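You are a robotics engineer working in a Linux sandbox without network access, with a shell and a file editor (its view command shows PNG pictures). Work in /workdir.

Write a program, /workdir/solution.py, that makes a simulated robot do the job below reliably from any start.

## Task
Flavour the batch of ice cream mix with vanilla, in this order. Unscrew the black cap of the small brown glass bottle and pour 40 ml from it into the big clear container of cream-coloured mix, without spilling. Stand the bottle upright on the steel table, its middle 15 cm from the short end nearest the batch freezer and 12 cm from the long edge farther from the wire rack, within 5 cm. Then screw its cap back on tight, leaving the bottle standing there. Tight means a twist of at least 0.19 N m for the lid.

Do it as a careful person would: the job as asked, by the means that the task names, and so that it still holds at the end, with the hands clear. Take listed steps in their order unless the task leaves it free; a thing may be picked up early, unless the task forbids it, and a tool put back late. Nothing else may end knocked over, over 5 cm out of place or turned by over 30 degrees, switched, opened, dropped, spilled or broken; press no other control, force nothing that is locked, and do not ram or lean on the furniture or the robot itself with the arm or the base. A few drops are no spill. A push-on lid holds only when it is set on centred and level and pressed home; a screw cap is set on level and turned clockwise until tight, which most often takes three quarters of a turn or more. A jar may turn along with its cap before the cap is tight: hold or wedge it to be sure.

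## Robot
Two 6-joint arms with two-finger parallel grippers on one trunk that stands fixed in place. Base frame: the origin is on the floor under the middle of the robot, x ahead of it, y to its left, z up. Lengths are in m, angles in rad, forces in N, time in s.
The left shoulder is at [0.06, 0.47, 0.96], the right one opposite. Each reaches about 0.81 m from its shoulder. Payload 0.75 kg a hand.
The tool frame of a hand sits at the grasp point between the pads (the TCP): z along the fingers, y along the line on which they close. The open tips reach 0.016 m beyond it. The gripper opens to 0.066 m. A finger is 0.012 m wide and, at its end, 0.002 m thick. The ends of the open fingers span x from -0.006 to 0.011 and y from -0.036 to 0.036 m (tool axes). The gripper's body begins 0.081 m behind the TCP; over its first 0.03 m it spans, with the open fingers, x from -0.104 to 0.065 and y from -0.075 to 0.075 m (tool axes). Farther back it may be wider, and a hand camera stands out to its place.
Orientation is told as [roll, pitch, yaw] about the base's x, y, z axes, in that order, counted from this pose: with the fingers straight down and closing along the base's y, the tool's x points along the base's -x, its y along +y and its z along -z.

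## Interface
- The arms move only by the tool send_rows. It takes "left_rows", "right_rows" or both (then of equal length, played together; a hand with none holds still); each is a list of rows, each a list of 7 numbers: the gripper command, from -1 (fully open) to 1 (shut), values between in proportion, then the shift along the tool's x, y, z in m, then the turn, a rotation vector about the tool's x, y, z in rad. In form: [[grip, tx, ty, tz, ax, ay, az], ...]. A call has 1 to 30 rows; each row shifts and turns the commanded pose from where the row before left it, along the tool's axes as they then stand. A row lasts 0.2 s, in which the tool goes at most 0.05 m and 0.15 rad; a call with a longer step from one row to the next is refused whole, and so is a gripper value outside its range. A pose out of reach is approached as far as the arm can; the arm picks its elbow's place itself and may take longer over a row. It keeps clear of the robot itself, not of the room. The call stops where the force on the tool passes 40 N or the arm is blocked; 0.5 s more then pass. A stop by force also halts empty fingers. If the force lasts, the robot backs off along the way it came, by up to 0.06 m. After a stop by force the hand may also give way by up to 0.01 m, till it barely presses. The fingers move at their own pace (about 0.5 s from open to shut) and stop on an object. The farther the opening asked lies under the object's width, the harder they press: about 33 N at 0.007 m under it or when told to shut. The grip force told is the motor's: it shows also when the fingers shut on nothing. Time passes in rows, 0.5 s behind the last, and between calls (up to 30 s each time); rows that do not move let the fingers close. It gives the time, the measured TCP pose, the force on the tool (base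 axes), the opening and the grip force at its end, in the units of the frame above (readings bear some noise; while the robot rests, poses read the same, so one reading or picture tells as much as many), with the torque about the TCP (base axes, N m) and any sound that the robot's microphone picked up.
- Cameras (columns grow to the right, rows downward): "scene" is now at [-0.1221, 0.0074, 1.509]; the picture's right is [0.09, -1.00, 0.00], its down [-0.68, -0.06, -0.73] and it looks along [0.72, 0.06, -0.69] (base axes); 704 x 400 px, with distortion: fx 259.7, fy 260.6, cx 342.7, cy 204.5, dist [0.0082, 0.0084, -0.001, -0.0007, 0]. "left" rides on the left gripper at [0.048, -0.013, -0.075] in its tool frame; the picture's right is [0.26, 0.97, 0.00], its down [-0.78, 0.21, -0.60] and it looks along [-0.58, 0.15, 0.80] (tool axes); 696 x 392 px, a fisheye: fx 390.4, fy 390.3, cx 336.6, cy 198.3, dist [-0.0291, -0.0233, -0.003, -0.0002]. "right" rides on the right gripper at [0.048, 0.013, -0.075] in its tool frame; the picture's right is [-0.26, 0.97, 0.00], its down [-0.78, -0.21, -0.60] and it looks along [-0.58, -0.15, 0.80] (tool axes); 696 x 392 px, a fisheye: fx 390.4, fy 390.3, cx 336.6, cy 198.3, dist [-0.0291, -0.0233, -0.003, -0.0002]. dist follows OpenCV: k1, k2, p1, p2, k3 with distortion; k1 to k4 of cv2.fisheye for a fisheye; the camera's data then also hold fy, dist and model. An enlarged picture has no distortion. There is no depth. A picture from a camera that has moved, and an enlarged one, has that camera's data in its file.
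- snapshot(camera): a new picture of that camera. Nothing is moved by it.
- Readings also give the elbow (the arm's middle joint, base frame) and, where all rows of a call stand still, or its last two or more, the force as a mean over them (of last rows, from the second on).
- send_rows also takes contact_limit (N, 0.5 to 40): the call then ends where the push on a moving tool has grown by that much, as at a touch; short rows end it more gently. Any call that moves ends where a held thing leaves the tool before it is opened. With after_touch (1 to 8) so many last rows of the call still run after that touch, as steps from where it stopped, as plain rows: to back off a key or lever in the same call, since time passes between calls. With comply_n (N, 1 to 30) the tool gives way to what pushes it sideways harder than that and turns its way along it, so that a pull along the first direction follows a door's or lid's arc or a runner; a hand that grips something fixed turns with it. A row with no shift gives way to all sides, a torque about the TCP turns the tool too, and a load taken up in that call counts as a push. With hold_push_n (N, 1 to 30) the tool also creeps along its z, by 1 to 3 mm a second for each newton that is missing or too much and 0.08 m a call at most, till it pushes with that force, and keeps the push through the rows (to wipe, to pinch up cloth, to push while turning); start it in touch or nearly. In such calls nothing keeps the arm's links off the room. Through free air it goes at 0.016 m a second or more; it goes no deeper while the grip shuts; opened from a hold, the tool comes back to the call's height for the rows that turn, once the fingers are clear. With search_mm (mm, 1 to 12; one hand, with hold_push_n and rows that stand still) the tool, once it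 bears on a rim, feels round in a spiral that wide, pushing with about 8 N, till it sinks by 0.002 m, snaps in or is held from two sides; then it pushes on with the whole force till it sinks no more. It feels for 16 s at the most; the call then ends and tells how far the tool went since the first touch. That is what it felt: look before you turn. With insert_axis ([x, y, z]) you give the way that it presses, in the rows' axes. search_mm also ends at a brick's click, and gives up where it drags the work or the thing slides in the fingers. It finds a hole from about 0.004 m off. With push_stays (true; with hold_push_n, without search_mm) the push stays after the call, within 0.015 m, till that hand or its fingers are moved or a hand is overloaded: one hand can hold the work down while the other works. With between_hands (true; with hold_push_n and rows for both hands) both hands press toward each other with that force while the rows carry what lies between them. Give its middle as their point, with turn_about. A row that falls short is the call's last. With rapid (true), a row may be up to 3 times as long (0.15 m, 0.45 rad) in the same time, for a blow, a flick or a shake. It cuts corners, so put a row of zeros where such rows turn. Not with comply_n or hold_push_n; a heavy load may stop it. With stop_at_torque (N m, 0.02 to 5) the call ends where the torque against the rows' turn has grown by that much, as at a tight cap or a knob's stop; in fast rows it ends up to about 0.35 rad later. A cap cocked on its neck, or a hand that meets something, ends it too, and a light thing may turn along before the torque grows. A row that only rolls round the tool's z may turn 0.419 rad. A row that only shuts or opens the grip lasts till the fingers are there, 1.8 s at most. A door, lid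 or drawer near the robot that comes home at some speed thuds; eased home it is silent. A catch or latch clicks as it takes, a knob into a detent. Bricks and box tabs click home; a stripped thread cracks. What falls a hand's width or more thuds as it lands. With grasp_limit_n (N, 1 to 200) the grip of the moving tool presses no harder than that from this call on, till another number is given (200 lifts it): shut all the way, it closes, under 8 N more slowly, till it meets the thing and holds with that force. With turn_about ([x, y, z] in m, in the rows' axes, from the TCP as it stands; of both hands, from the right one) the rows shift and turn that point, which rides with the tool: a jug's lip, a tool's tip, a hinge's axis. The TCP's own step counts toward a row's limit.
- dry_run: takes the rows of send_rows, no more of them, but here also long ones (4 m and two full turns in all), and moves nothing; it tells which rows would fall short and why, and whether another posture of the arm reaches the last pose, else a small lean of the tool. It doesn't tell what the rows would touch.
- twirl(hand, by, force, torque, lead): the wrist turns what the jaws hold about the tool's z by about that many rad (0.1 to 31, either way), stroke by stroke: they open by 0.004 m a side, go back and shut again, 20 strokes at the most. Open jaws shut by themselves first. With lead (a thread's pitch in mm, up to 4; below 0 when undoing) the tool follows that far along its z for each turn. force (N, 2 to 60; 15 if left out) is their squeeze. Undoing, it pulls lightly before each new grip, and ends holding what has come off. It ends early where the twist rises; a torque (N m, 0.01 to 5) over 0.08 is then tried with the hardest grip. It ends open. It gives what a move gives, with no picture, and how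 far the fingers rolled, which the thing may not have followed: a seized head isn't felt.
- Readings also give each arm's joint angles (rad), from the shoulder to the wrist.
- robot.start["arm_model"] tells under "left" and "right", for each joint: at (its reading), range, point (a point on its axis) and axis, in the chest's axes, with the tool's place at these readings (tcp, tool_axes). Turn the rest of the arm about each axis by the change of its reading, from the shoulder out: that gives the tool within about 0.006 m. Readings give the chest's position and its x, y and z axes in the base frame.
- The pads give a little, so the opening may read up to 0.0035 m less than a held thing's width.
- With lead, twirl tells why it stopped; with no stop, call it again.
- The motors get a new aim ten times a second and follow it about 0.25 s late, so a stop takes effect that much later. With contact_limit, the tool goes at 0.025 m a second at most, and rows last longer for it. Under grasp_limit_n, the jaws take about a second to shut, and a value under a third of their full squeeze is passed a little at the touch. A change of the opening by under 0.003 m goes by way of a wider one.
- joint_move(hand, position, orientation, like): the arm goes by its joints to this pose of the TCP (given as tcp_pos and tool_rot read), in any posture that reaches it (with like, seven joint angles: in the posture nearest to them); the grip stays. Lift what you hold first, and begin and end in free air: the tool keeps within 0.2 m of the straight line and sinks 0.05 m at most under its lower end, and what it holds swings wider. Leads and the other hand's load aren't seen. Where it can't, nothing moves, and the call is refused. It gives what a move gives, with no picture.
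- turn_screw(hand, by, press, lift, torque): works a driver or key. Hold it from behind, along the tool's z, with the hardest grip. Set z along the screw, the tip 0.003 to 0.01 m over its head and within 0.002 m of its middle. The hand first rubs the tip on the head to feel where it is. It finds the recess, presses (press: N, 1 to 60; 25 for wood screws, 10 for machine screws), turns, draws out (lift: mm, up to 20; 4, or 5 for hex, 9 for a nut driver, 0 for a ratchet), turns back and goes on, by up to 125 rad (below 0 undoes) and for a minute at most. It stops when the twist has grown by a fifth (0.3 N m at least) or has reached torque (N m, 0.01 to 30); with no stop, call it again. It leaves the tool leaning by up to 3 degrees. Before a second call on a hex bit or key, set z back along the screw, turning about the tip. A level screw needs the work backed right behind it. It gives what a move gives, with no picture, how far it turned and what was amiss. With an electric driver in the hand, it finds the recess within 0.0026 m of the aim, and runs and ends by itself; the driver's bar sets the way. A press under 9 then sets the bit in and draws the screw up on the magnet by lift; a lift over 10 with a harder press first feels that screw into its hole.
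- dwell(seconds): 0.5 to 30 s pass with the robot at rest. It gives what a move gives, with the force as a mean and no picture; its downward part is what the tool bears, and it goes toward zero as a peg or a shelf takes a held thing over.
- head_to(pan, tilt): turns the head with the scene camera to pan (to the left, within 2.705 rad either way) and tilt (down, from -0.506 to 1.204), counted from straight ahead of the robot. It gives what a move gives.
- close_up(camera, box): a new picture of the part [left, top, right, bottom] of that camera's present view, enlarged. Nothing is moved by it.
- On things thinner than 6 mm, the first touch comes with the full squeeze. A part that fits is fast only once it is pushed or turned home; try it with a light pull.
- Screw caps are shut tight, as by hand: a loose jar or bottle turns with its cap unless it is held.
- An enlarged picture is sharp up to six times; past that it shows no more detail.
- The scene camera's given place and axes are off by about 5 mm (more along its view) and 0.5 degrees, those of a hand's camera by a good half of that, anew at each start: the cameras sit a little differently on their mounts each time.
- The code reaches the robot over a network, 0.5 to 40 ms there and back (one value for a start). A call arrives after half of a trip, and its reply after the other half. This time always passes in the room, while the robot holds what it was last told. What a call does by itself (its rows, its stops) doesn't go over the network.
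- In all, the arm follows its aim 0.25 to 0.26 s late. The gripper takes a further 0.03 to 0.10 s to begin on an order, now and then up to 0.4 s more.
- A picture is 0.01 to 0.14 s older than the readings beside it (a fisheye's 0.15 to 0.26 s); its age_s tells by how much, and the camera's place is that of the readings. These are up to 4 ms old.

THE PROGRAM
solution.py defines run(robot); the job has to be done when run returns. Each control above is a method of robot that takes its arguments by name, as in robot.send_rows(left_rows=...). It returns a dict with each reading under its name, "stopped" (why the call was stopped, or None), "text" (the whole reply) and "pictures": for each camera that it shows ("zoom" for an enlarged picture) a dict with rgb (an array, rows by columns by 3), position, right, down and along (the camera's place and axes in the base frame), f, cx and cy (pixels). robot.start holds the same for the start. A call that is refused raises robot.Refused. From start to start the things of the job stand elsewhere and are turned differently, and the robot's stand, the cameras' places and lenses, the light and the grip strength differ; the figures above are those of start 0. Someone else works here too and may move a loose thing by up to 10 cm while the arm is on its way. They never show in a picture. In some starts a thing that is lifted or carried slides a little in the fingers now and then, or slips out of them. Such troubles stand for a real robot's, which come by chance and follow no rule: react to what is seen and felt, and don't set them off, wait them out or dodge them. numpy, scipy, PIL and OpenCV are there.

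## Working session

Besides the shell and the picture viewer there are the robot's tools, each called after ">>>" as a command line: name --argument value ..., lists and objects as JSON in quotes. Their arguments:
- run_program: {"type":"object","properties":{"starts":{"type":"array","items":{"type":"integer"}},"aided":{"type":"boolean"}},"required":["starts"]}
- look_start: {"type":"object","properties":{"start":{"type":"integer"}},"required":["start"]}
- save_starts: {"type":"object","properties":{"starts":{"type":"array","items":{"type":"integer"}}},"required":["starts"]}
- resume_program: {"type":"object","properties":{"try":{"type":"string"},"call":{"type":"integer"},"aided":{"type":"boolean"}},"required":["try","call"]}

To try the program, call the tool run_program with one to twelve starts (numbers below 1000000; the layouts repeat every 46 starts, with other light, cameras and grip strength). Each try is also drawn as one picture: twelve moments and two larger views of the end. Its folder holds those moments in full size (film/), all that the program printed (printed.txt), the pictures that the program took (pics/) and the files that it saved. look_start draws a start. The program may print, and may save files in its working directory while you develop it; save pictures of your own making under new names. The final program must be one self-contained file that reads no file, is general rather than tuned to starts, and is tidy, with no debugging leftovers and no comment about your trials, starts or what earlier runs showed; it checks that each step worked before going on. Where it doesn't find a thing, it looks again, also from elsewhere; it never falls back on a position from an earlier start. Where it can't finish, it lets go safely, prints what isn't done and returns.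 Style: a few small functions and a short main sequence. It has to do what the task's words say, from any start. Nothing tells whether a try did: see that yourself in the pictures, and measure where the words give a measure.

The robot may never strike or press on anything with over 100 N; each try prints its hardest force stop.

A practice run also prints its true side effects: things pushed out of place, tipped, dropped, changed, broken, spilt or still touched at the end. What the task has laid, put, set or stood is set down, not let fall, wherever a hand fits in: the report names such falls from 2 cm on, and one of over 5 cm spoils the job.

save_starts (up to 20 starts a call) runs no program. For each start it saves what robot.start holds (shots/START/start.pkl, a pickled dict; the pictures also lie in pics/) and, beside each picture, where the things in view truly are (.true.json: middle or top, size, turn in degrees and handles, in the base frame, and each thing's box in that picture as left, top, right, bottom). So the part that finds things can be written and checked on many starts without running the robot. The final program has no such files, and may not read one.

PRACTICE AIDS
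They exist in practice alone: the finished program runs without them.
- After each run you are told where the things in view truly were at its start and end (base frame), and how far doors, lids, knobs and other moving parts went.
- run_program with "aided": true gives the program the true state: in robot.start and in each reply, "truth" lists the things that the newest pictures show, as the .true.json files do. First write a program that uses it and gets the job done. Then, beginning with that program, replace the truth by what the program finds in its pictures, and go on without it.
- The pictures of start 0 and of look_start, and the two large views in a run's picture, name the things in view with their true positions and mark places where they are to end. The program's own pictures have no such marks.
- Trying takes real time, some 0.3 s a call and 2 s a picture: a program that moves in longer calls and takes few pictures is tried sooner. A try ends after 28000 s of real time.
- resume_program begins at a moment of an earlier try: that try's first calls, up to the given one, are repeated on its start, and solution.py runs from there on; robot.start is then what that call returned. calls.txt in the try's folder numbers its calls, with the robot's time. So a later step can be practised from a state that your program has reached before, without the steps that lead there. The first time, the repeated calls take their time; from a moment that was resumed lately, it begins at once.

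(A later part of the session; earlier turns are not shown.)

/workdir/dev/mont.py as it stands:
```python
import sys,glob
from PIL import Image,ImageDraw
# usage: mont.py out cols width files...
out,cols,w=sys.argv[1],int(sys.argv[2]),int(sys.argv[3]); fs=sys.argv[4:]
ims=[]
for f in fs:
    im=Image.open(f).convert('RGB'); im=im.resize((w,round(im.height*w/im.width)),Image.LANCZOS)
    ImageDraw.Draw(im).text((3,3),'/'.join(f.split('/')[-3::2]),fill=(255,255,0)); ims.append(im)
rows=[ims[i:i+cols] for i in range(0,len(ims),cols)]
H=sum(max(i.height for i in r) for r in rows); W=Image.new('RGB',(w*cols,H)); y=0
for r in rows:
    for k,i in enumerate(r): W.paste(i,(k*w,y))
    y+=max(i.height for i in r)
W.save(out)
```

```bash
cd /workdir; sed -n 1,110p runs/039_start28/log.txt | cut -c1-190
```

```text
[  0.0 #0] LET_GO
[  2.6 #2]   set_grip r -1.0 w 0.0659 F 0 (1)
[  3.8 #3]   swing r [0.36, -0.471, 1.204] err [-0.5, -0.6, -3.7] [-0.1, 0.4, 0.0] q [-0.0, -0.09, 0.0, 1.19, -0.0, 2.05, -0.0] F18 w65.9 (1)
[  6.0 #4]   swing r [0.42, -0.471, 1.34] err [8.1, -0.2, -10.7] [-0.1, 1.7, -0.2] q [0.0, -0.52, 0.0, 1.66, -0.01, 0.68, 0.01] F14 w65.9 (1)
[  7.1 #5]   swing r [0.404, -0.364, 1.34] err [9.2, 0.4, -10.8] [-0.6, 1.7, -0.3] q [0.29, -0.52, 0.0, 1.65, 0.0, 0.68, -0.01] F7 w65.9 (1)
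[  8.0 #6]   set_grip r -1.0 w 0.0659 F 0 (1)
[  8.9 #7]   set_grip l -1.0 w 0.0659 F 0 (1)
[ 10.1 #8]   swing l [0.36, 0.469, 1.204] err [-0.3, -0.8, -3.1] [-0.1, 0.3, 0.1] q [0.01, -0.09, 0.0, 1.18, 0.0, 2.05, 0.0] F18 w65.9 (1)
[ 12.3 #9]   swing l [0.42, 0.467, 1.34] err [7.6, 0.4, -9.9] [-0.1, 1.9, 0.2] q [0.01, -0.52, 0.0, 1.65, -0.01, 0.68, 0.01] F14 w65.9 (1)
[ 13.3 #10]   swing l [0.404, 0.364, 1.34] err [6.8, 0.2, -8.6] [0.3, 1.2, 0.2] q [0.29, -0.52, 0.0, 1.66, 0.01, 0.68, -0.0] F9 w65.9 (1)
[ 14.3 #11]   set_grip l -1.0 w 0.0659 F 0 (1)
[ 14.3 #11] SURVEY
        TRUE vanilla [0.357, 0.1, 0.957] yaw -173.0 tilt 0
        TRUE clear m [0.569, 0.16, 1.032] yaw -15.0 tilt 0
        TRUE lid [0.357, 0.1, 1.021] yaw -173.0 tilt 0
[ 14.3 #12]   find_container 1.66 [0.571, 0.165, 0.89]
        TRUE vanilla [0.357, 0.1, 0.957] yaw -173.0 tilt 0
        TRUE clear m [0.569, 0.16, 1.032] yaw -15.0 tilt 0
        TRUE lid [0.357, 0.1, 1.021] yaw -173.0 tilt 0
[ 14.3 #13]   find_table 0.70 goal [0.35, 0.057, 0.89]
[ 14.3 #13] UNSCREW
        TRUE vanilla [0.357, 0.1, 0.957] yaw -173.0 tilt 0
        TRUE clear m [0.569, 0.16, 1.032] yaw -15.0 tilt 0
        TRUE lid [0.357, 0.1, 1.021] yaw -173.0 tilt 0
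[ 14.3 #14]   find_container 1.66 [0.572, 0.16, 0.89]
        TRUE vanilla [0.357, 0.1, 0.957] yaw -173.0 tilt 0
        TRUE clear m [0.569, 0.16, 1.032] yaw -15.0 tilt 0
        TRUE lid [0.357, 0.1, 1.021] yaw -173.0 tilt 0
[ 14.3 #15]   find_bottle 0.55 [0.358, 0.102, 0.89]
[ 14.3 #16]   fit 1 spot capped q 0.94 foot [0.3595, 0.1021, 0.8898] d mm [1.7, -0.2, -0.2] axis [-0.005, -0.003, 1.0]
[ 14.3 #16]   label_bearing 99 (yaw -171)
[ 14.3 #16]   free_turns [-2.7, 0.3]
[ 14.3 #16] GRIP_TOP 
[ 28.7 #17]   swing l [0.287, 0.191, 1.34] err [2.1, -0.2, -8.0] [1.0, 0.8, 0.4] q [0.88, -0.54, 0.0, 1.66, -0.0, 0.68, 0.0] F9 w65.9 (1)
[ 30.7 #18]   swing l [0.249, 0.237, 1.164] err [-0.3, 0.5, -3.5] [0.3, 0.1, -0.2] q [0.89, -0.14, 0.0, 1.4, -0.0, 1.9, 0.3] F15 w65.9 (1)
[ 32.3 #19]   swing l [0.359, 0.102, 1.114] err [-0.7, -0.7, -5.6] [0.6, 0.4, 0.1] q [0.89, 0.52, 0.0, 0.65, -0.0, 1.98, 0.3] F30 w65.9 (1)
[ 34.3 #21]   settle l [0.359, 0.102, 1.092] err [0.4, 0.8, 0.6] [-0.3, -0.1, -0.1] q [0.88, 0.46, 0.0, 0.81, 0.0, 1.87, 0.3] F26 w65.9 (2)
[ 35.3 #23]   fit 2 fit_from_above shoulder q 0.76 foot [0.3525, 0.1055, 0.8893] d mm [-7.0, 3.4, -0.5] axis [0.0, 0.0, 1.0]
[ 35.3 #23]   fit 3 fit_from_above part q 0.60 foot [0.3557, 0.1065, 0.8891] d mm [3.2, 1.0, -0.2] axis [0.0, -0.0, 1.0]
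[ 35.3 #23]   fit 4 fit_from_above part q 0.78 foot [0.3473, 0.1044, 0.8899] d mm [1.1, 1.0, 0.3] axis [0.063, 0.014, 0.998]
[ 38.2 #24]   settle l [0.358, 0.107, 1.052] err [-0.6, -1.0, 0.4] [-0.5, 0.3, -1.1] q [0.86, 0.43, 0.0, 1.0, 0.07, 1.74, 0.26] F27 w65.9 (1)
[ 39.2 #26]   fit 5 fit_from_above shoulder q 0.67 foot [0.3491, 0.1039, 0.8915] d mm [1.7, -0.5, 1.6] axis [0.062, 0.014, 0.998]
[ 39.2 #26]   fit 6 fit_from_above part q 0.68 foot [0.3487, 0.1041, 0.892] d mm [-0.3, 0.1, 0.5] axis [0.062, 0.014, 0.998]
[ 39.2 #26]   fit 7 fit_from_above part q 0.71 foot [0.3498, 0.1042, 0.8921] d mm [-0.0, 0.5, 0.6] axis [0.053, 0.013, 0.998]
[ 43.6 #28]   settle l [0.357, 0.106, 1.034] err [-1.0, 0.4, -0.3] [0.0, 0.2, 0.1] q [0.87, 0.41, 0.0, 1.08, 0.05, 1.67, 0.28] F2 w65.9 (2)
[ 44.9 #29]   set_grip l 1.0 w 0.0274 F 32 (1)
[ 47.4 #30]   twist 2.37 -> turn -2.06 z 1.0347 T 0.04 Fz -5 w 0.0274 
[ 47.4 #30] HOLD_BOTTLE right
[ 49.0 #31]   swing r [0.227, -0.151, 1.34] err [4.8, 6.5, -8.1] [-1.2, 0.5, -0.2] q [1.09, -0.52, 0.0, 1.65, -0.0, 0.67, 0.0] F13 w65.9 (1)
[ 50.7 #32]   swing r [0.275, -0.06, 1.101] err [-0.3, -0.2, -1.1] [-0.4, 0.2, -0.1] q [1.09, -0.22, 0.0, 2.21, 0.03, -0.2, -0.03] F7 w65.9 (1)
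[ 54.9 #35]   settle r [0.311, 0.009, 0.984] err [1.1, 2.8, 2.9] [0.8, 0.4, 0.1] q [1.09, 0.25, 0.0, 2.09, -0.0, -0.57, 0.02] F15 w65.9 (3)
[ 55.9 #37]   fit 8 close_in capped q 0.27 foot [0.3301, 0.1022, 0.8877] d mm [-29.4, 0.1, -2.1] axis [-0.025, 0.013, 1.0]
Could not unscrew the cap: the right camera does not see the thing where it was.
[ 55.9 #37] RECOVER
[ 55.9 #37] LET_GO
[ 58.8 #39]   set_grip l -1.0 w 0.0659 F 0 (1)
[ 60.5 #40]   settle l [0.356, 0.105, 1.114] err [-1.2, 4.5, 18.2] [-1.5, -1.7, -0.1] q [0.89, 0.46, 0.0, 0.67, -0.01, 1.98, -2.08] F30 w65.9 (1)
[ 61.8 #41]   swing l [0.249, 0.237, 1.204] err [6.5, -5.5, -8.4] [0.9, 0.6, 0.2] q [0.89, -0.05, 0.0, 1.17, -0.0, 2.05, -2.08] F18 w65.9 (1)
[ 64.1 #42]   swing l [0.287, 0.191, 1.34] err [5.2, -5.4, -9.8] [1.6, 0.9, -0.0] q [0.88, -0.52, 0.0, 1.65, 0.0, 0.68, -0.01] F16 w65.9 (1)
[ 65.5 #43]   swing l [0.404, 0.364, 1.34] err [7.1, -3.7, -9.3] [0.4, 1.5, -0.3] q [0.3, -0.52, 0.0, 1.65, 0.0, 0.68, -0.0] F7 w65.9 (1)
[ 66.4 #44]   set_grip l -1.0 w 0.0659 F 0 (1)
[ 67.3 #45]   set_grip r -1.0 w 0.0659 F 0 (1)
[ 69.4 #46]   settle r [0.294, -0.023, 0.997] err [0.7, 1.1, -1.2] [-0.2, 0.1, 0.0] q [1.09, 0.14, 0.0, 2.23, -0.01, -0.6, 0.02] F16 w65.9 (1)
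[ 72.3 #47]   settle r [0.226, -0.154, 1.026] err [-0.4, -1.6, 5.9] [1.1, -0.7, -0.4] q [1.09, -0.44, 0.0, 2.7, 0.01, -0.52, 0.0] F15 w65.9 (1)
[ 74.3 #48]   swing r [0.226, -0.151, 1.34] err [4.2, 7.8, -13.8] [-1.8, 1.0, -0.2] q [1.09, -0.52, 0.0, 1.66, -0.01, 0.67, 0.01] F7 w65.9 (1)
[ 75.9 #49]   swing r [0.404, -0.364, 1.34] err [0.1, 0.5, -6.7] [-0.8, 0.9, -0.2] q [0.31, -0.54, 0.0, 1.66, -0.02, 0.68, 0.01] F12 w65.9 (1)
[ 76.8 #50]   set_grip r -1.0 w 0.0659 F 0 (1)
        TRUE vanilla [0.351, 0.121, 0.957] yaw 55.0 tilt 0
        TRUE clear m [0.569, 0.16, 1.032] yaw -15.0 tilt 0
        TRUE lid [0.351, 0.121, 1.021] yaw 55.0 tilt 0
[ 76.8 #52]   fit 9 spot capped q 0.94 foot [0.3536, 0.123, 0.8896] d mm [-5.9, 20.9, -0.2] axis [-0.004, -0.002, 1.0]
[ 76.8 #52]   fit 10 wears_cap cap q 0.85 foot [0.353, 0.1228, 1.0123] d mm [-0.6, -0.2, -1.9] axis [-0.0, -0.0, 1.0]
[ 76.8 #52]   fit 11 wears_cap neck q 0.45 foot [0.3535, 0.1229, 0.8893] d mm [-0.1, -0.0, -0.3] axis [-0.0, -0.0, 1.0]
[ 76.8 #52]   wears_cap True
[ 76.8 #52] UNSCREW
        TRUE vanilla [0.351, 0.121, 0.957] yaw 55.0 tilt 0
        TRUE clear m [0.569, 0.16, 1.032] yaw -15.0 tilt 0
        TRUE lid [0.351, 0.121, 1.021] yaw 55.0 tilt 0
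[ 76.8 #53]   find_container 1.65 [0.572, 0.16, 0.89]
        TRUE vanilla [0.351, 0.121, 0.957] yaw 55.0 tilt 0
        TRUE clear m [0.569, 0.16, 1.032] yaw -15.0 tilt 0
        TRUE lid [0.351, 0.121, 1.021] yaw 55.0 tilt 0
[ 76.8 #55]   fit 12 spot capped q 0.94 foot [0.3536, 0.123, 0.8895] d mm [-0.0, -0.0, -0.1] axis [-0.004, -0.002, 1.0]
[ 76.8 #55]   label_bearing -36 (yaw 54)
[ 76.8 #55]   free_turns [-2.7, 0.2]
[ 76.8 #55] GRIP_TOP 
[ 80.7 #56]   swing l [0.293, 0.195, 1.34] err [3.2, -0.9, -7.0] [1.0, 0.7, 0.3] q [0.86, -0.54, 0.0, 1.66, -0.0, 0.68, -0.0] F9 w65.9 (1)
[ 82.8 #57]   swing l [0.254, 0.241, 1.164] err [-0.5, 0.5, -3.4] [0.2, -0.0, -0.2] q [0.87, -0.15, 0.0, 1.4, -0.0, 1.9, 0.2] F15 w65.9 (1)
[ 84.2 #58]   swing l [0.354, 0.123, 1.114] err [-1.3, 0.7, -5.0] [0.7, 0.5, 0.2] q [0.87, 0.4, 0.0, 0.85, 0.0, 1.91, 0.2] F25 w65.9 (1)
[ 86.3 #60]   settle l [0.354, 0.123, 1.092] err [-0.3, 1.1, -0.0] [0.1, 0.1, -0.2] q [0.87, 0.36, 0.0, 0.96, 0.0, 1.82, 0.2] F24 w65.9 (2)
[ 87.3 #62]   fit 13 fit_from_above shoulder q 0.76 foot [0.3459, 0.1257, 0.889] d mm [-7.7, 2.7, -0.5] axis [-0.0, 0.001, 1.0]
[ 87.3 #62]   fit 14 fit_from_above part q 0.59 foot [0.3485, 0.1267, 0.889] d mm [2.6, 1.0, -0.0] axis [0.0, -0.0, 1.0]
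[ 87.3 #62]   fit 15 fit_from_above part q 0.83 foot [0.3408, 0.1243, 0.8895] d mm [0.1, 0.7, 0.3] axis [0.062, 0.018, 0.998]
[ 90.4 #63]   settle l [0.351, 0.127, 1.051] err [0.2, 0.1, 0.3] [-0.1, 0.0, -0.8] q [0.84, 0.34, 0.0, 1.14, 0.06, 1.69, 0.16] F24 w65.9 (1)
[ 91.4 #65]   fit 16 fit_from_above shoulder q 0.72 foot [0.3424, 0.1243, 0.8912] d mm [1.6, -0.0, 1.8] axis [0.062, 0.018, 0.998]
[ 91.4 #65]   fit 17 fit_from_above part q 0.87 foot [0.3417, 0.1244, 0.8924] d mm [-0.7, 0.1, 1.1] axis [0.062, 0.019, 0.998]
[ 91.4 #65]   fit 18 fit_from_above part q 0.73 foot [0.3427, 0.1239, 0.8919] d mm [-1.2, -0.2, 0.7] axis [0.056, 0.021, 0.998]
[ 94.7 #66]   settle l [0.351, 0.127, 1.034] err [0.2, 0.1, 0.2] [-0.1, 0.1, -0.4] q [0.84, 0.33, 0.0, 1.21, 0.06, 1.62, 0.17] F23 w65.9 (1)
[ 96.0 #67]   set_grip l 1.0 w 0.0276 F 33 (1)
[ 96.0 #67] HOLD_BOTTLE right
[ 97.7 #68]   swing r [0.22, -0.147, 1.34] err [5.2, 6.7, -9.6] [-1.3, 0.7, -0.4] q [1.11, -0.52, 0.0, 1.65, -0.0, 0.68, 0.0] F8 w65.9 (1)
[ 99.3 #69]   swing r [0.272, -0.041, 1.1] err [-0.7, -0.1, -1.2] [-0.4, 0.3, -0.2] q [1.12, -0.16, 0.0, 2.16, 0.03, -0.2, -0.02] F7 w65.9 (1)
[101.5 #70]   settle r [0.307, 0.029, 0.984] err [2.1, -2.0, -0.3] [0.2, 0.4, -0.0] q [1.1, 0.29, 0.0, 2.04, -0.01, -0.55, 0.02] F12 w65.9 (1)
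[102.5 #72]   fit 19 close_in capped q 0.53 foot [0.3273, 0.1538, 0.9052] d mm [-26.3, 30.8, 15.6] axis [-0.047, 0.014, 0.999]
[105.9 #74]   settle r [0.302, 0.103, 0.989] err [-2.3, 1.5, 0.4] [0.5, 0.6, 0.5] q [1.17, 0.45, 0.0, 1.75, -0.03, -0.43, -0.02] F13 w65.9 (2)
[106.9 #76]   fit 20 close_in capped q 0.64 foot [0.3275, 0.1497, 0.9068] d mm [0.2, -4.1, 1.7] axis [-0.046, -0.042, 0.998]
[108.6 #77]   settle r [0.316, 0.127, 0.982] err [0.6, 0.2, 1.8] [-0.0, -1.3, 0.5] q [1.16, 0.55, 0.0, 1.64, -0.02, -0.47, -0.04] F14 w65.9 (1)
[109.6 #79]   fit 21 close_in capped q 0.47 foot [0.3286, 0.1459, 0.9067] d mm [1.1, -3.8, -0.1] axis [-0.078, -0.018, 0.997]
[114.8 #83]   settle r [0.324, 0.147, 0.978] err [0.7, 0.4, 1.2] [0.2, -0.0, 0.4] q [1.16, 0.61, 0.0, 1.52, -0.02, -0.4, -0.04] F12 w65.9 (4)
[116.4 #84]   set_grip r 1.0 w 0.0524 F 33 (1)
```

```bash
cd /workdir; awk '/ POUR/{f=1} f' runs/039_start30/log.txt | head -190 | grep -v "  fit .*close_in\|fit_from_above" | cut -c1-190
```

```text
[168.8 #118] POUR
        TRUE vanilla [0.332, -0.106, 0.957] yaw 116.0 tilt 0
        TRUE clear m [0.578, -0.163, 1.032] yaw 177.0 tilt 0
        TRUE lid [0.44, -0.343, 0.897] yaw 166.0 tilt 0
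[168.8 #119]   find_container 1.87 [0.582, -0.161, 0.89]
        TRUE vanilla [0.332, -0.106, 0.957] yaw 116.0 tilt 0
        TRUE clear m [0.578, -0.163, 1.032] yaw 177.0 tilt 0
        TRUE lid [0.44, -0.343, 0.897] yaw 166.0 tilt 0
[168.8 #121]   fit 17 spot open q 0.93 foot [0.3327, -0.1067, 0.8899] d mm [-0.6, 0.1, -0.1] axis [-0.004, 0.001, 1.0]
[168.8 #121]   label_bearing -5 (yaw 85)
[168.8 #121] LIFT_BOTTLE right
[168.8 #121] HOLD_BOTTLE right
[171.9 #122]   swing r [0.276, -0.182, 1.34] err [5.1, 4.1, -8.6] [-1.3, 0.8, -0.5] q [0.93, -0.52, 0.0, 1.65, -0.01, 0.68, 0.01] F13 w65.6 (1)
[173.7 #123]   swing r [0.268, -0.206, 1.087] err [2.2, 1.6, -6.3] [-1.1, 0.6, -0.0] q [0.78, -0.65, 0.0, 2.59, -1.0, -0.24, 0.94] F14 w65.6 (1)
[176.5 #125]   settle r [0.276, -0.194, 0.984] err [-0.7, 1.4, 0.4] [-0.4, 0.2, -0.1] q [0.81, -0.28, 0.0, 2.77, -0.27, -0.71, 0.17] F17 w65.6 (2)
[179.8 #128]   settle r [0.308, -0.155, 0.973] err [0.4, -0.8, -1.2] [-0.2, 0.5, -0.5] q [0.85, -0.1, 0.0, 2.6, -0.18, -0.65, 0.1] F13 w65.6 (1)
[182.6 #131]   settle r [0.326, -0.126, 0.964] err [-0.2, -1.5, -1.4] [-0.4, 0.2, 0.2] q [0.86, 0.03, 0.0, 2.5, -0.18, -0.7, 0.09] F12 w65.6 (1)
[185.6 #134]   settle r [0.34, -0.106, 0.959] err [-0.3, 0.9, -0.0] [-0.3, 0.1, 0.1] q [0.88, 0.11, 0.0, 2.41, -0.14, -0.71, 0.07] F13 w65.6 (1)
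[186.7 #135]   set_grip r 1.0 w 0.0549 F 33 (1)
[187.6 #136]   liquid_surface level 0.0834 up [0.022, 0.018, 1.0] clear 0.50 vol 198.0
[190.5 #138]   settle r [0.34, -0.104, 0.984] err [-1.2, 0.5, 0.7] [0.5, -0.0, 0.3] q [0.88, 0.04, 0.0, 2.39, -0.16, -0.63, 0.1] F13 w54.9 (2)
[192.4 #139]   settle r [0.339, -0.103, 1.05] err [-0.6, -1.8, 0.4] [0.3, -0.3, 0.0] q [0.92, -0.14, 0.0, 2.31, -0.01, -0.38, -0.0] F17 w54.9 (1)
[194.3 #140]   swing r [0.279, -0.184, 1.34] err [7.2, 10.3, -21.7] [-2.4, 1.8, 0.1] q [0.92, -0.51, 0.0, 1.67, -0.0, 0.67, 0.0] F13 w54.9 (1)
[195.4 #141]   swing r [0.37, -0.286, 1.34] err [9.5, 7.7, -20.0] [-1.4, 2.7, 0.3] q [0.54, -0.51, 0.0, 1.67, 0.0, 0.68, -0.0] F11 w54.9 (1)
[195.4 #141] DOSE
        TRUE vanilla [0.373, -0.28, 1.318] yaw 90.0 tilt 1
        TRUE clear m [0.578, -0.163, 1.032] yaw 177.0 tilt 0
        TRUE lid [0.44, -0.343, 0.897] yaw 166.0 tilt 0
[195.4 #142]   find_container 1.90 [0.582, -0.161, 0.89]
[197.7 #143]   swing r [0.6, -0.217, 1.304] err [3.1, 3.4, -18.7] [-1.0, 2.2, 0.1] q [0.44, 0.23, 0.0, 0.99, 0.0, 0.63, -0.01] F29 w54.9 (1)
[199.7 #145]   settle r [0.6, -0.217, 1.274] err [0.3, -0.8, 0.1] [0.1, 0.0, 0.1] q [0.44, 0.18, 0.0, 1.13, 0.01, 0.5, -0.02] F27 w54.9 (2)
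        TRUE vanilla [0.594, -0.218, 1.273] yaw 85.0 tilt 0
        TRUE clear m [0.578, -0.163, 1.032] yaw 177.0 tilt 0
        TRUE lid [0.44, -0.343, 0.897] yaw 166.0 tilt 0
[199.7 #146]   find_container 1.88 [0.576, -0.159, 0.89]
[199.7 #146]   settle r [0.6, -0.218, 1.274] err [0.0, 0.0, 0.0] [0.1, 0.0, -0.2] q [0.44, 0.18, 0.0, 1.13, 0.01, 0.5, -0.02] F27 w54.9 (0)
[201.3 #148]   fit 21 look_at_load open q 0.92 foot [0.071, -0.0001, 0.0124] d mm [0.6, -0.1, 0.4] axis [-0.975, -0.0, -0.223]
        TRUE vanilla [0.593, -0.218, 1.273] yaw 85.0 tilt 0
        TRUE clear m [0.578, -0.163, 1.032] yaw 177.0 tilt 0
        TRUE lid [0.44, -0.343, 0.897] yaw 166.0 tilt 0
[201.3 #149]   find_container 1.87 [0.576, -0.159, 0.89]
[201.3 #149]   settle r [0.6, -0.218, 1.274] err [0.0, 0.0, 0.0] [0.5, -0.8, -0.2] q [0.44, 0.18, 0.0, 1.13, 0.01, 0.5, -0.03] F25 w54.9 (0)
[203.7 #151]   fit 22 look_at_load open q 0.93 foot [0.0711, -0.0001, 0.0125] d mm [0.0, -0.0, 0.1] axis [-0.974, 0.0, -0.225]
[203.7 #151]   liquid_surface level 0.0846 up [-0.974, -0.005, -0.226] clear 0.30 vol 201.0
[206.7 #152]   twist -1.25 -> turn 1.50 z 1.2743 T -0.01 Fz 8 w 0.0549 
[207.7 #154]   fit 23 look_at_load open q 0.87 foot [0.0707, 0.0001, 0.0121] d mm [-0.3, 0.2, -0.3] axis [-0.975, -0.002, -0.222]
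[209.8 #155]   twist -0.11 -> turn 1.52 z 1.2748 T 0.02 Fz 2 w 0.0549 
[210.8 #156]   twist -0.03 -> turn 1.53 z 1.2748 T -0.01 Fz 4 w 0.0549 
[211.5 #157]   twist -0.00 -> turn 1.53 z 1.2750 T 0.02 Fz -1 w 0.0549 
[217.6 #159]   tip aim 77.2 reached 76.9 poured before 0.0 lag 0.00 (8)
        TRUE vanilla [0.591, -0.218, 1.274] yaw 85.0 tilt 1
        TRUE clear m [0.578, -0.163, 1.032] yaw 177.0 tilt 0
        TRUE lid [0.44, -0.343, 0.897] yaw 166.0 tilt 0
[217.6 #160]   find_container 1.85 [0.576, -0.159, 0.89]
[223.3 #165]   settle r [0.597, -0.218, 1.275] err [0.9, 0.7, -2.1] [0.3, 0.3, 0.0] q [0.44, 0.18, 0.0, 1.12, 0.02, 0.52, -0.03] F21 w54.9 (5)
[224.3 #167]   fit 24 look_at_load open q 0.91 foot [0.0709, -0.0001, 0.0125] d mm [-0.1, 0.0, 0.0] axis [-0.974, -0.0, -0.225]
[224.3 #167]   liquid_surface level 0.0750 up [-0.974, -0.005, -0.226] clear 0.75 vol 177.4
[227.5 #168]   twist -1.29 -> turn 1.50 z 1.2725 T 0.00 Fz 10 w 0.0547 
[228.5 #170]   fit 25 look_at_load open q 0.82 foot [0.0751, 0.0008, 0.012] d mm [4.2, 0.9, -0.5] axis [-0.976, -0.011, -0.217]
[230.4 #171]   twist -0.11 -> turn 1.53 z 1.2713 T -0.04 Fz -4 w 0.0547 
[231.4 #172]   twist -0.02 -> turn 1.54 z 1.2720 T 0.00 Fz 10 w 0.0547 
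[232.1 #173]   twist -0.01 -> turn 1.54 z 1.2720 T -0.01 Fz -0 w 0.0547 
[238.2 #175]   tip aim 78.6 reached 78.6 poured before 22.1 lag -0.25 (8)
        TRUE vanilla [0.589, -0.219, 1.266] yaw 85.0 tilt 1
        TRUE clear m [0.578, -0.163, 1.032] yaw 177.0 tilt 0
        TRUE lid [0.44, -0.343, 0.897] yaw 166.0 tilt 0
[238.2 #176]   find_container 1.82 [0.582, -0.161, 0.89]
[238.2 #176]   settle r [0.597, -0.219, 1.275] err [0.0, 0.0, 0.0] [-0.4, -0.2, 0.4] q [0.44, 0.17, 0.0, 1.13, 0.02, 0.53, -0.04] F14 w54.7 (0)
[239.8 #178]   fit 26 look_at_load open q 0.87 foot [0.078, 0.0005, 0.0122] d mm [7.1, 0.6, -0.3] axis [-0.978, -0.009, -0.21]
        TRUE vanilla [0.589, -0.22, 1.267] yaw 85.0 tilt 1
        TRUE clear m [0.578, -0.163, 1.032] yaw 177.0 tilt 0
        TRUE lid [0.44, -0.343, 0.897] yaw 166.0 tilt 0
[239.8 #179]   find_container 1.80 [0.576, -0.159, 0.89]
[239.8 #179]   settle r [0.597, -0.219, 1.276] err [0.0, 0.0, 0.0] [-0.7, 0.5, 0.1] q [0.44, 0.17, 0.0, 1.13, 0.02, 0.53, -0.04] F12 w54.7 (0)
[241.8 #181]   fit 27 look_at_load open q 0.87 foot [0.0781, 0.0005, 0.0122] d mm [0.0, -0.0, -0.0] axis [-0.978, -0.009, -0.21]
[241.8 #181]   liquid_surface level 0.0710 up [-0.977, -0.018, -0.212] clear 0.69 vol 167.5
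[244.6 #182]   twist -1.28 -> turn 1.50 z 1.2773 T 0.00 Fz -2 w 0.0547 
[245.6 #184]   fit 28 look_at_load open q 0.81 foot [0.0827, 0.0009, 0.013] d mm [4.6, 0.4, 0.8] axis [-0.978, -0.012, -0.208]
[247.9 #185]   twist -0.12 -> turn 1.54 z 1.2780 T -0.09 Fz -17 w 0.0547 
[248.8 #186]   twist -0.01 -> turn 1.54 z 1.2782 T 0.02 Fz 0 w 0.0547 
[249.5 #187]   twist -0.01 -> turn 1.55 z 1.2790 T 0.07 Fz 1 w 0.0547 
[255.6 #189]   tip aim 78.9 reached 79.3 poured before 32.0 lag -0.25 (8)
        TRUE vanilla [0.588, -0.22, 1.265] yaw 85.0 tilt 1
        TRUE clear m [0.578, -0.163, 1.032] yaw 177.0 tilt 0
        TRUE lid [0.44, -0.343, 0.897] yaw 166.0 tilt 0
[255.6 #190]   find_container 1.84 [0.576, -0.159, 0.89]
[255.6 #190]   settle r [0.596, -0.22, 1.279] err [0.0, 0.0, 0.0] [-0.9, -0.0, 0.2] q [0.44, 0.17, 0.0, 1.12, 0.02, 0.52, -0.04] F6 w54.7 (0)
[257.2 #192]   fit 29 look_at_load open q 0.91 foot [0.0828, 0.0007, 0.0132] d mm [4.7, 0.1, 1.1] axis [-0.978, -0.01, -0.21]
[257.2 #192] STAND_BOTTLE right [0.348, -0.223, 0.89]
[257.2 #192]   settle r [0.596, -0.22, 1.279] err [0.0, 0.0, 0.0] [0.0, -0.0, 0.3] q [0.44, 0.17, 0.0, 1.12, 0.02, 0.52, -0.04] F5 w54.7 (0)
[259.2 #193]   swing r [0.386, -0.318, 1.34] err [10.5, 4.3, -11.3] [-0.9, 1.4, -0.1] q [0.44, -0.51, 0.0, 1.65, -0.01, 0.67, 0.0] F14 w54.7 (1)
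[260.2 #194]   swing r [0.333, -0.236, 1.34] err [8.9, 4.7, -14.8] [-1.3, 2.0, -0.3] q [0.7, -0.52, 0.0, 1.66, 0.01, 0.68, -0.0] F12 w54.7 (1)
[262.0 #195]   swing r [0.356, -0.221, 1.041] err [-1.6, 0.9, -3.6] [-0.6, 0.9, 0.5] q [0.7, -0.37, 0.0, 2.55, -0.03, -0.35, 0.02] F6 w54.7 (1)
[263.1 #197]   fit 30 look_at_load open q 0.96 foot [0.0878, 0.0004, 0.0134] d mm [5.0, -0.2, 0.2] axis [-0.981, -0.007, -0.195]
[268.4 #201]   settle r [0.356, -0.222, 0.992] err [0.2, 0.4, 0.3] [0.2, -0.1, -0.2] q [0.37, -0.13, 0.0, 2.56, -0.96, -0.85, 0.57] F18 w54.9 (4)
      down [0.3549, -0.2206, 0.988] lag 1.1523 F [-0.6  1.   5. ]
      down [0.3566, -0.2217, 0.9849] lag 1.1527 F [0.3 2.  5.8]
      down [0.3571, -0.2224, 0.9808] lag 1.1534 F [ 1.4 -1.2  4.4]
      down [0.3557, -0.2204, 0.9782] lag 1.1547 F [0.1 1.4 7.2]
      down [0.3555, -0.2204, 0.9778] lag 1.1597 F [0.9 0.1 7.9]
[275.6 #207]   touch_down r True at [0.3557, -0.2209, 0.9777] (6)
[276.7 #208]   set_grip r -1.0 w 0.0659 F 0 (1)
[279.0 #209]   settle r [0.336, -0.255, 0.984] err [1.3, 0.4, 8.0] [1.0, -0.4, -0.2] q [0.24, -0.21, 0.0, 2.66, -1.1, -0.94, 0.61] F14 w65.9 (1)
[280.7 #210]   settle r [0.303, -0.315, 1.0] err [0.1, -0.4, 1.9] [0.6, -0.3, 0.3] q [-0.11, -0.39, 0.0, 2.75, -1.46, -1.14, 0.79] F15 w65.9 (1)
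[283.5 #211]   swing r [0.418, -0.51, 1.34] err [9.4, -2.4, -14.9] [-0.0, 2.2, -0.5] q [-0.11, -0.52, 0.0, 1.66, -0.02, 0.68, 0.01] F9 w65.9 (1)
[284.6 #212]   swing r [0.404, -0.364, 1.34] err [8.4, 0.8, -13.3] [-0.5, 2.0, -0.4] q [0.3, -0.52, 0.0, 1.66, -0.0, 0.68, 0.0] F4 w65.9 (1)
        TRUE vanilla [0.346, -0.222, 0.957] yaw 122.0 tilt 0
        TRUE clear m [0.578, -0.163, 1.032] yaw 177.0 tilt 0
        TRUE lid [0.44, -0.343, 0.897] yaw 166.0 tilt 0
[284.6 #213]   find_container 1.84 [0.582, -0.161, 0.89]
        TRUE vanilla [0.346, -0.222, 0.957] yaw 122.0 tilt 0
        TRUE clear m [0.578, -0.163, 1.032] yaw 177.0 tilt 0
        TRUE lid [0.44, -0.343, 0.897] yaw 166.0 tilt 0
[284.6 #215]   fit 31 spot open q 0.96 foot [0.3475, -0.2228, 0.89] d mm [-0.5, 0.2, -0.0] axis [-0.003, 0.002, 1.0]
[284.6 #215]   label_bearing 37 (yaw 127)
[284.6 #215] LIFT_BOTTLE right
[284.6 #215] HOLD_BOTTLE right
[286.8 #216]   swing r [0.333, -0.235, 1.34] err [6.3, 3.2, -11.9] [-1.3, 1.4, -0.3] q [0.71, -0.52, 0.0, 1.66, -0.0, 0.68, 0.0] F10 w65.9 (1)
[289.6 #217]   swing r [0.299, -0.316, 1.084] err [2.6, 0.1, -3.4] [-0.3, 0.7, -0.3] q [-0.12, -0.62, 0.0, 2.58, -1.65, -1.15, 1.24] F14 w65.9 (1)
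[292.4 #219]   settle r [0.299, -0.316, 0.984] err [-0.8, 0.2, 1.3] [0.4, 0.2, 0.1] q [-0.13, -0.3, 0.0, 2.79, -1.42, -1.2, 0.67] F8 w65.9 (2)
[295.2 #222]   settle r [0.329, -0.274, 0.976] err [-0.7, -1.6, -2.0] [0.0, 0.1, -0.0] q [0.15, -0.21, 0.0, 2.71, -1.16, -0.97, 0.58] F11 w65.9 (1)
[297.9 #225]   settle r [0.345, -0.244, 0.966] err [-0.0, -1.4, 0.8] [-0.0, -0.2, -0.3] q [0.29, -0.1, 0.0, 2.65, -0.98, -0.94, 0.47] F12 w65.9 (1)
[303.6 #231]   settle r [0.356, -0.222, 0.96] err [-0.1, 0.6, -0.6] [0.1, 0.3, 0.3] q [0.37, -0.01, 0.0, 2.59, -0.88, -0.94, 0.42] F7 w65.9 (4)
[304.7 #232]   set_grip r 1.0 w 0.0549 F 33 (1)
[307.1 #234]   settle r [0.355, -0.222, 0.984] err [-0.1, -0.7, -7.2] [-0.3, 1.3, -0.3] q [0.37, -0.09, 0.0, 2.57, -0.96, -0.87, 0.55] F17 w54.9 (1)
[307.1 #235]   STOPPED send_rows stopped in row 7 (right hand): the held thing left the tool; the commanded pose is now the measured one
Could not pour the vanilla: what the right hand held has slipped.
[310.0 #235] RECOVER
[310.0 #235] LET_GO
[311.9 #237]   set_grip l -1.0 w 0.0659 F 0 (1)
[312.8 #238]   set_grip l -1.0 w 0.0659 F 0 (1)
[314.9 #239]   settle r [0.323, -0.25, 1.061] err [1.4, 0.1, -6.1] [-0.7, 0.2, -0.2] q [0.71, -0.58, 0.0, 2.63, 0.11, -0.22, -0.11] F16 w0.0 (1)
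[316.4 #240]   settle r [0.27, -0.293, 1.078] err [11.8, 7.3, -2.7] [-0.5, -0.4, 0.6] q [0.7, -0.9, 0.0, 2.7, 0.18, 0.0, -0.19] F14 w0.0 (1)
[318.3 #241]   swing r [0.336, -0.239, 1.34] err [0.4, -0.5, -7.1] [-0.3, 0.4, -0.1] q [0.69, -0.55, 0.0, 1.67, 0.0, 0.66, 0.0] F15 w0.0 (1)
[319.4 #242]   swing r [0.404, -0.364, 1.34] err [-0.2, 1.7, -5.6] [-0.2, 0.7, 0.3] q [0.3, -0.55, 0.0, 1.66, 0.0, 0.68, -0.0] F13 w0.0 (1)
[322.0 #243]   set_grip r -1.0 w 0.0659 F 0 (1)
[322.0 #243] POUR
        TRUE vanilla [0.343, -0.225, 0.957] yaw 100.0 tilt 0
        TRUE clear m [0.578, -0.163, 1.032] yaw 177.0 tilt 0
        TRUE lid [0.44, -0.343, 0.897] yaw 166.0 tilt 0
[322.0 #244]   find_container 1.83 [0.582, -0.161, 0.89]
        TRUE vanilla [0.343, -0.225, 0.957] yaw 100.0 tilt 0
        TRUE clear m [0.578, -0.163, 1.032] yaw 177.0 tilt 0
        TRUE lid [0.44, -0.343, 0.897] yaw 166.0 tilt 0
[322.0 #246]   fit 35 spot open q 0.97 foot [0.3449, -0.2262, 0.8898] d mm [-2.6, -3.5, -0.1] axis [-0.004, 0.002, 1.0]
[322.0 #246]   label_bearing -21 (yaw 69)
        TRUE vanilla [0.343, -0.225, 0.957] yaw 100.0 tilt 0
        TRUE clear m [0.578, -0.163, 1.032] yaw 177.0 tilt 0
        TRUE lid [0.44, -0.343, 0.897] yaw 166.0 tilt 0
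[322.0 #247]   find_container 1.84 [0.582, -0.161, 0.89]
        TRUE vanilla [0.343, -0.225, 0.957] yaw 100.0 tilt 0
        TRUE clear m [0.578, -0.163, 1.032] yaw 177.0 tilt 0
        TRUE lid [0.44, -0.343, 0.897] yaw 166.0 tilt 0
[322.0 #249]   fit 36 spot open q 0.97 foot [0.3452, -0.2261, 0.8898] d mm [0.3, 0.1, -0.1] axis [-0.003, 0.001, 1.0]
[322.0 #249]   label_bearing -21 (yaw 69)
[322.0 #249]   free_turns [0.2, 2.8]
[322.0 #249] GRIP_TOP 
[325.1 #250]   swing r [0.334, -0.236, 1.34] err [0.9, -1.9, -5.3] [-0.6, 0.6, -0.2] q [0.7, -0.55, 0.0, 1.66, 0.0, 0.68, -0.0] F10 w65.9 (1)
[327.2 #251]   swing r [0.288, -0.275, 1.164] err [-0.7, 0.0, -3.7] [-0.3, 0.2, -0.2] q [0.71, -0.14, 0.0, 1.39, -0.0, 1.9, -0.2] F18 w65.9 (1)
[328.1 #252]   swing r [0.345, -0.226, 1.114] err [-3.1, -1.8, -3.9] [-0.8, 0.7, -0.1] q [0.71, 0.07, 0.0, 1.32, -0.0, 1.78, -0.2] F18 w65.9 (1)
[329.0 #253]   settle r [0.345, -0.226, 1.089] err [2.0, 1.6, -2.9] [0.1, 0.3, -0.1] q [0.7, 0.07, 0.0, 1.4, 0.0, 1.68, -0.2] F22 w65.9 (1)
[332.2 #256]   settle r [0.343, -0.226, 1.048] err [-0.8, 0.1, 1.6] [0.3, 0.0, -0.2] q [0.71, 0.05, 0.0, 1.54, 0.01, 1.56, -0.2] F20 w65.9 (1)
[337.9 #261]   settle r [0.343, -0.227, 1.028] err [0.1, -0.6, -1.1] [-0.3, 0.1, 0.0] q [0.7, 0.06, 0.0, 1.61, 0.01, 1.48, -0.21] F18 w65.9 (3)
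[339.2 #262]   set_grip r 1.0 w 0.0222 F 34 (1)
[340.8 #263]   twist -1.22 -> turn 1.41 z 1.0274 T -0.03 Fz 2 w 0.0222 
[340.8 #263] LET_GO
[342.9 #265]   set_grip r -1.0 w 0.0656 F 0 (1)
[344.6 #266]   settle r [0.344, -0.226, 1.114] err [-2.8, -3.5, 4.4] [-0.3, 0.1, -0.9] q [0.71, 0.06, 0.0, 1.3, -0.0, 1.78, -1.41] F12 w65.6 (1)
[345.6 #267]   swing r [0.287, -0.274, 1.204] err [6.1, 4.6, -13.4] [-1.5, 1.7, -0.0] q [0.71, -0.05, 0.0, 1.18, -0.0, 2.05, -1.41] F8 w65.6 (1)
[347.8 #268]   swing r [0.333, -0.236, 1.34] err [6.2, 4.8, -9.5] [-1.4, 1.0, 0.0] q [0.71, -0.52, 0.0, 1.65, 0.0, 0.68, -0.01] F16 w65.6 (1)
[349.0 #269]   swing r [0.404, -0.364, 1.34] err [7.1, 4.1, -9.5] [-0.4, 1.5, 0.5] q [0.3, -0.52, 0.0, 1.65, 0.02, 0.68, -0.01] F16 w65.6 (1)
[349.9 #270]   set_grip r -1.0 w 0.0656 F 0 (1)
[350.8 #271]   set_grip l -1.0 w 0.0659 F 0 (1)
[351.7 #272]   set_grip l -1.0 w 0.0659 F 0 (1)
[351.7 #272] LIFT_BOTTLE right
[351.7 #272] HOLD_BOTTLE right
[352.9 #273]   swing r [0.334, -0.236, 1.34] err [6.3, 3.0, -9.0] [-0.8, 1.3, -0.3] q [0.7, -0.52, 0.0, 1.66, -0.0, 0.68, 0.01] F6 w65.6 (1)
[355.7 #274]   swing r [0.298, -0.32, 1.084] err [3.1, -0.6, -2.9] [-0.3, 0.7, -0.4] q [-0.16, -0.61, 0.0, 2.57, -1.66, -1.2, 1.24] F13 w65.6 (1)
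```

```bash
cd /workdir; sed -n 110,175p runs/039_start28/log.txt | cut -c1-190 | grep -v "swing\|set_grip . -1"; python3 dev/mont.py /tmp/m.png 3 520 runs/039_start28/f008*.jpg runs/039_start28/f019*.jpg runs/039_start28/f020*.jpg runs/039_start28/f021*.jpg runs/039_start28/f03[2-6]_close*.jpg
```

```text
[116.4 #84]   set_grip r 1.0 w 0.0524 F 33 (1)
Could not unscrew the cap: the right hand has not got hold.
[116.4 #84] RECOVER
[116.4 #84] LET_GO
[120.2 #87]   settle l [0.353, 0.13, 1.114] err [-4.0, 3.4, 14.7] [-0.9, -1.0, -0.6] q [0.86, 0.35, 0.0, 0.86, -0.0, 1.91, 0.19] F26 w65.9 (1)
[129.1 #93]   settle r [0.31, 0.11, 0.986] err [1.6, 1.7, -8.0] [-0.2, 0.6, -0.3] q [1.16, 0.51, 0.0, 1.71, -0.02, -0.49, -0.04] F19 w65.9 (1)
[132.1 #94]   settle r [0.253, -0.026, 1.01] err [0.1, -0.0, 6.8] [0.5, -0.6, -0.1] q [1.16, 0.05, 0.0, 2.31, -0.02, -0.64, -0.06] F15 w65.9 (1)
        TRUE vanilla [0.358, 0.131, 0.957] yaw 56.0 tilt 0
        TRUE clear m [0.569, 0.16, 1.032] yaw -15.0 tilt 0
        TRUE lid [0.358, 0.131, 1.021] yaw 56.0 tilt 0
[136.8 #99]   fit 22 spot capped q 0.94 foot [0.3611, 0.1329, 0.8894] d mm [7.5, 9.9, -0.1] axis [-0.004, -0.002, 1.0]
[136.8 #99]   fit 23 wears_cap cap q 0.83 foot [0.3605, 0.1326, 1.0122] d mm [-0.5, -0.2, -1.7] axis [-0.0, -0.001, 1.0]
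[136.8 #99]   fit 24 wears_cap neck q 0.39 foot [0.361, 0.1328, 0.8893] d mm [-0.1, -0.1, -0.1] axis [-0.0, -0.0, 1.0]
[136.8 #99]   wears_cap True
[136.8 #99] UNSCREW
        TRUE vanilla [0.358, 0.131, 0.957] yaw 56.0 tilt 0
        TRUE clear m [0.569, 0.16, 1.032] yaw -15.0 tilt 0
        TRUE lid [0.358, 0.131, 1.021] yaw 56.0 tilt 0
[136.8 #100]   find_container 1.68 [0.571, 0.165, 0.89]
        TRUE vanilla [0.358, 0.131, 0.957] yaw 56.0 tilt 0
        TRUE clear m [0.569, 0.16, 1.032] yaw -15.0 tilt 0
        TRUE lid [0.358, 0.131, 1.021] yaw 56.0 tilt 0
[136.8 #102]   fit 25 spot capped q 0.94 foot [0.3614, 0.133, 0.8892] d mm [0.3, 0.1, -0.2] axis [-0.004, -0.002, 1.0]
[136.8 #102]   label_bearing -35 (yaw 55)
[136.8 #102]   free_turns [-2.7, 0.1]
[136.8 #102] GRIP_TOP 
[146.0 #107]   settle l [0.361, 0.133, 1.091] err [-0.1, 1.8, -0.8] [0.3, 0.5, -0.2] q [0.84, 0.36, 0.0, 0.98, 0.0, 1.82, 0.09] F13 w65.9 (2)
[147.0 #109]   fit 26 fit_from_above shoulder q 0.78 foot [0.3528, 0.1353, 0.8895] d mm [-8.6, 2.3, 0.3] axis [0.001, -0.0, 1.0]
[147.0 #109]   fit 27 fit_from_above part q 0.67 foot [0.356, 0.1364, 0.8892] d mm [3.2, 1.1, -0.2] axis [0.0, 0.0, 1.0]
[147.0 #109]   fit 28 fit_from_above part q 0.85 foot [0.3476, 0.1337, 0.8898] d mm [1.4, 0.6, 0.1] axis [0.063, 0.019, 0.998]
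[149.7 #110]   settle l [0.358, 0.137, 1.051] err [-1.3, -1.2, -0.2] [-0.3, 0.4, -0.8] q [0.82, 0.33, 0.0, 1.15, 0.07, 1.69, 0.06] F24 w65.9 (1)
[150.7 #112]   fit 29 fit_from_above shoulder q 0.72 foot [0.3498, 0.1336, 0.8911] d mm [2.1, -0.1, 1.3] axis [0.063, 0.02, 0.998]
[150.7 #112]   fit 30 fit_from_above part q 0.84 foot [0.349, 0.1339, 0.8923] d mm [-0.8, 0.3, 1.1] axis [0.063, 0.019, 0.998]
[150.7 #112]   fit 31 fit_from_above part q 0.72 foot [0.351, 0.1329, 0.8924] d mm [-0.4, -0.2, 1.3] axis [0.046, 0.027, 0.999]
[157.1 #116]   settle l [0.358, 0.137, 1.034] err [0.7, -0.7, 0.2] [-0.2, -0.3, 0.2] q [0.82, 0.31, 0.0, 1.24, 0.05, 1.6, 0.08] F8 w65.9 (4)
[158.2 #117]   set_grip l 1.0 w 0.0274 F 32 (1)
[158.2 #117] HOLD_BOTTLE right
[163.6 #120]   settle r [0.315, 0.039, 0.983] err [1.8, -0.8, -0.2] [0.3, 0.5, -0.1] q [1.1, 0.32, 0.0, 1.98, -0.0, -0.52, 0.01] F12 w65.9 (1)
[164.6 #122]   fit 32 close_in capped q 0.46 foot [0.3269, 0.149, 0.8835] d mm [-34.5, 16.0, -5.8] axis [-0.037, 0.002, 0.999]
[168.0 #124]   settle r [0.302, 0.098, 0.967] err [-0.1, 0.0, -1.2] [-0.1, 0.4, -0.1] q [1.17, 0.48, 0.0, 1.79, 0.0, -0.5, -0.03] F6 w65.9 (2)
[169.0 #126]   fit 33 close_in capped q 0.59 foot [0.3306, 0.149, 0.8878] d mm [3.7, -0.1, 4.3] axis [-0.069, -0.025, 0.997]
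[170.9 #127]   settle r [0.317, 0.127, 0.963] err [-0.6, 0.3, 0.4] [0.2, -0.1, 0.4] q [1.16, 0.58, 0.0, 1.64, -0.02, -0.5, -0.04] F16 w65.9 (1)
[171.9 #129]   fit 34 close_in capped q 0.66 foot [0.3324, 0.148, 0.8848] d mm [1.8, -1.0, -2.9] axis [-0.078, -0.036, 0.996]
[175.6 #131]   settle r [0.328, 0.148, 0.956] err [-0.2, 0.5, -0.6] [0.0, 0.3, 0.3] q [1.16, 0.67, 0.0, 1.52, -0.01, -0.47, -0.04] F12 w65.9 (2)
[176.8 #132]   set_grip r 1.0 w 0.0545 F 33 (1)
[177.7 #133]   free_turns [-2.7, 0.1]
[178.8 #134]   set_grip l -0.3 w 0.0433 F 0 (1)
[180.9 #135]   twist 2.80 -> turn -2.69 z 1.0330 T 0.00 Fz 4 w 0.0433 
[180.9 #135]   settle l [0.358, 0.136, 1.034] err [-0.3, 0.1, -1.4] [0.0, 0.0, 0.0] q [0.82, 0.32, 0.0, 1.24, 0.05, 1.6, -2.71] F4 w43.3 (0)
[182.0 #136]   set_grip l 1.0 w 0.0270 F 33 (1)
[184.9 #137]   twist -2.80 -> turn 0.09 z 1.0346 T -0.10 Fz 9 w 0.0270 
[186.0 #138]   set_grip l -0.3 w 0.0429 F 0 (1)
```

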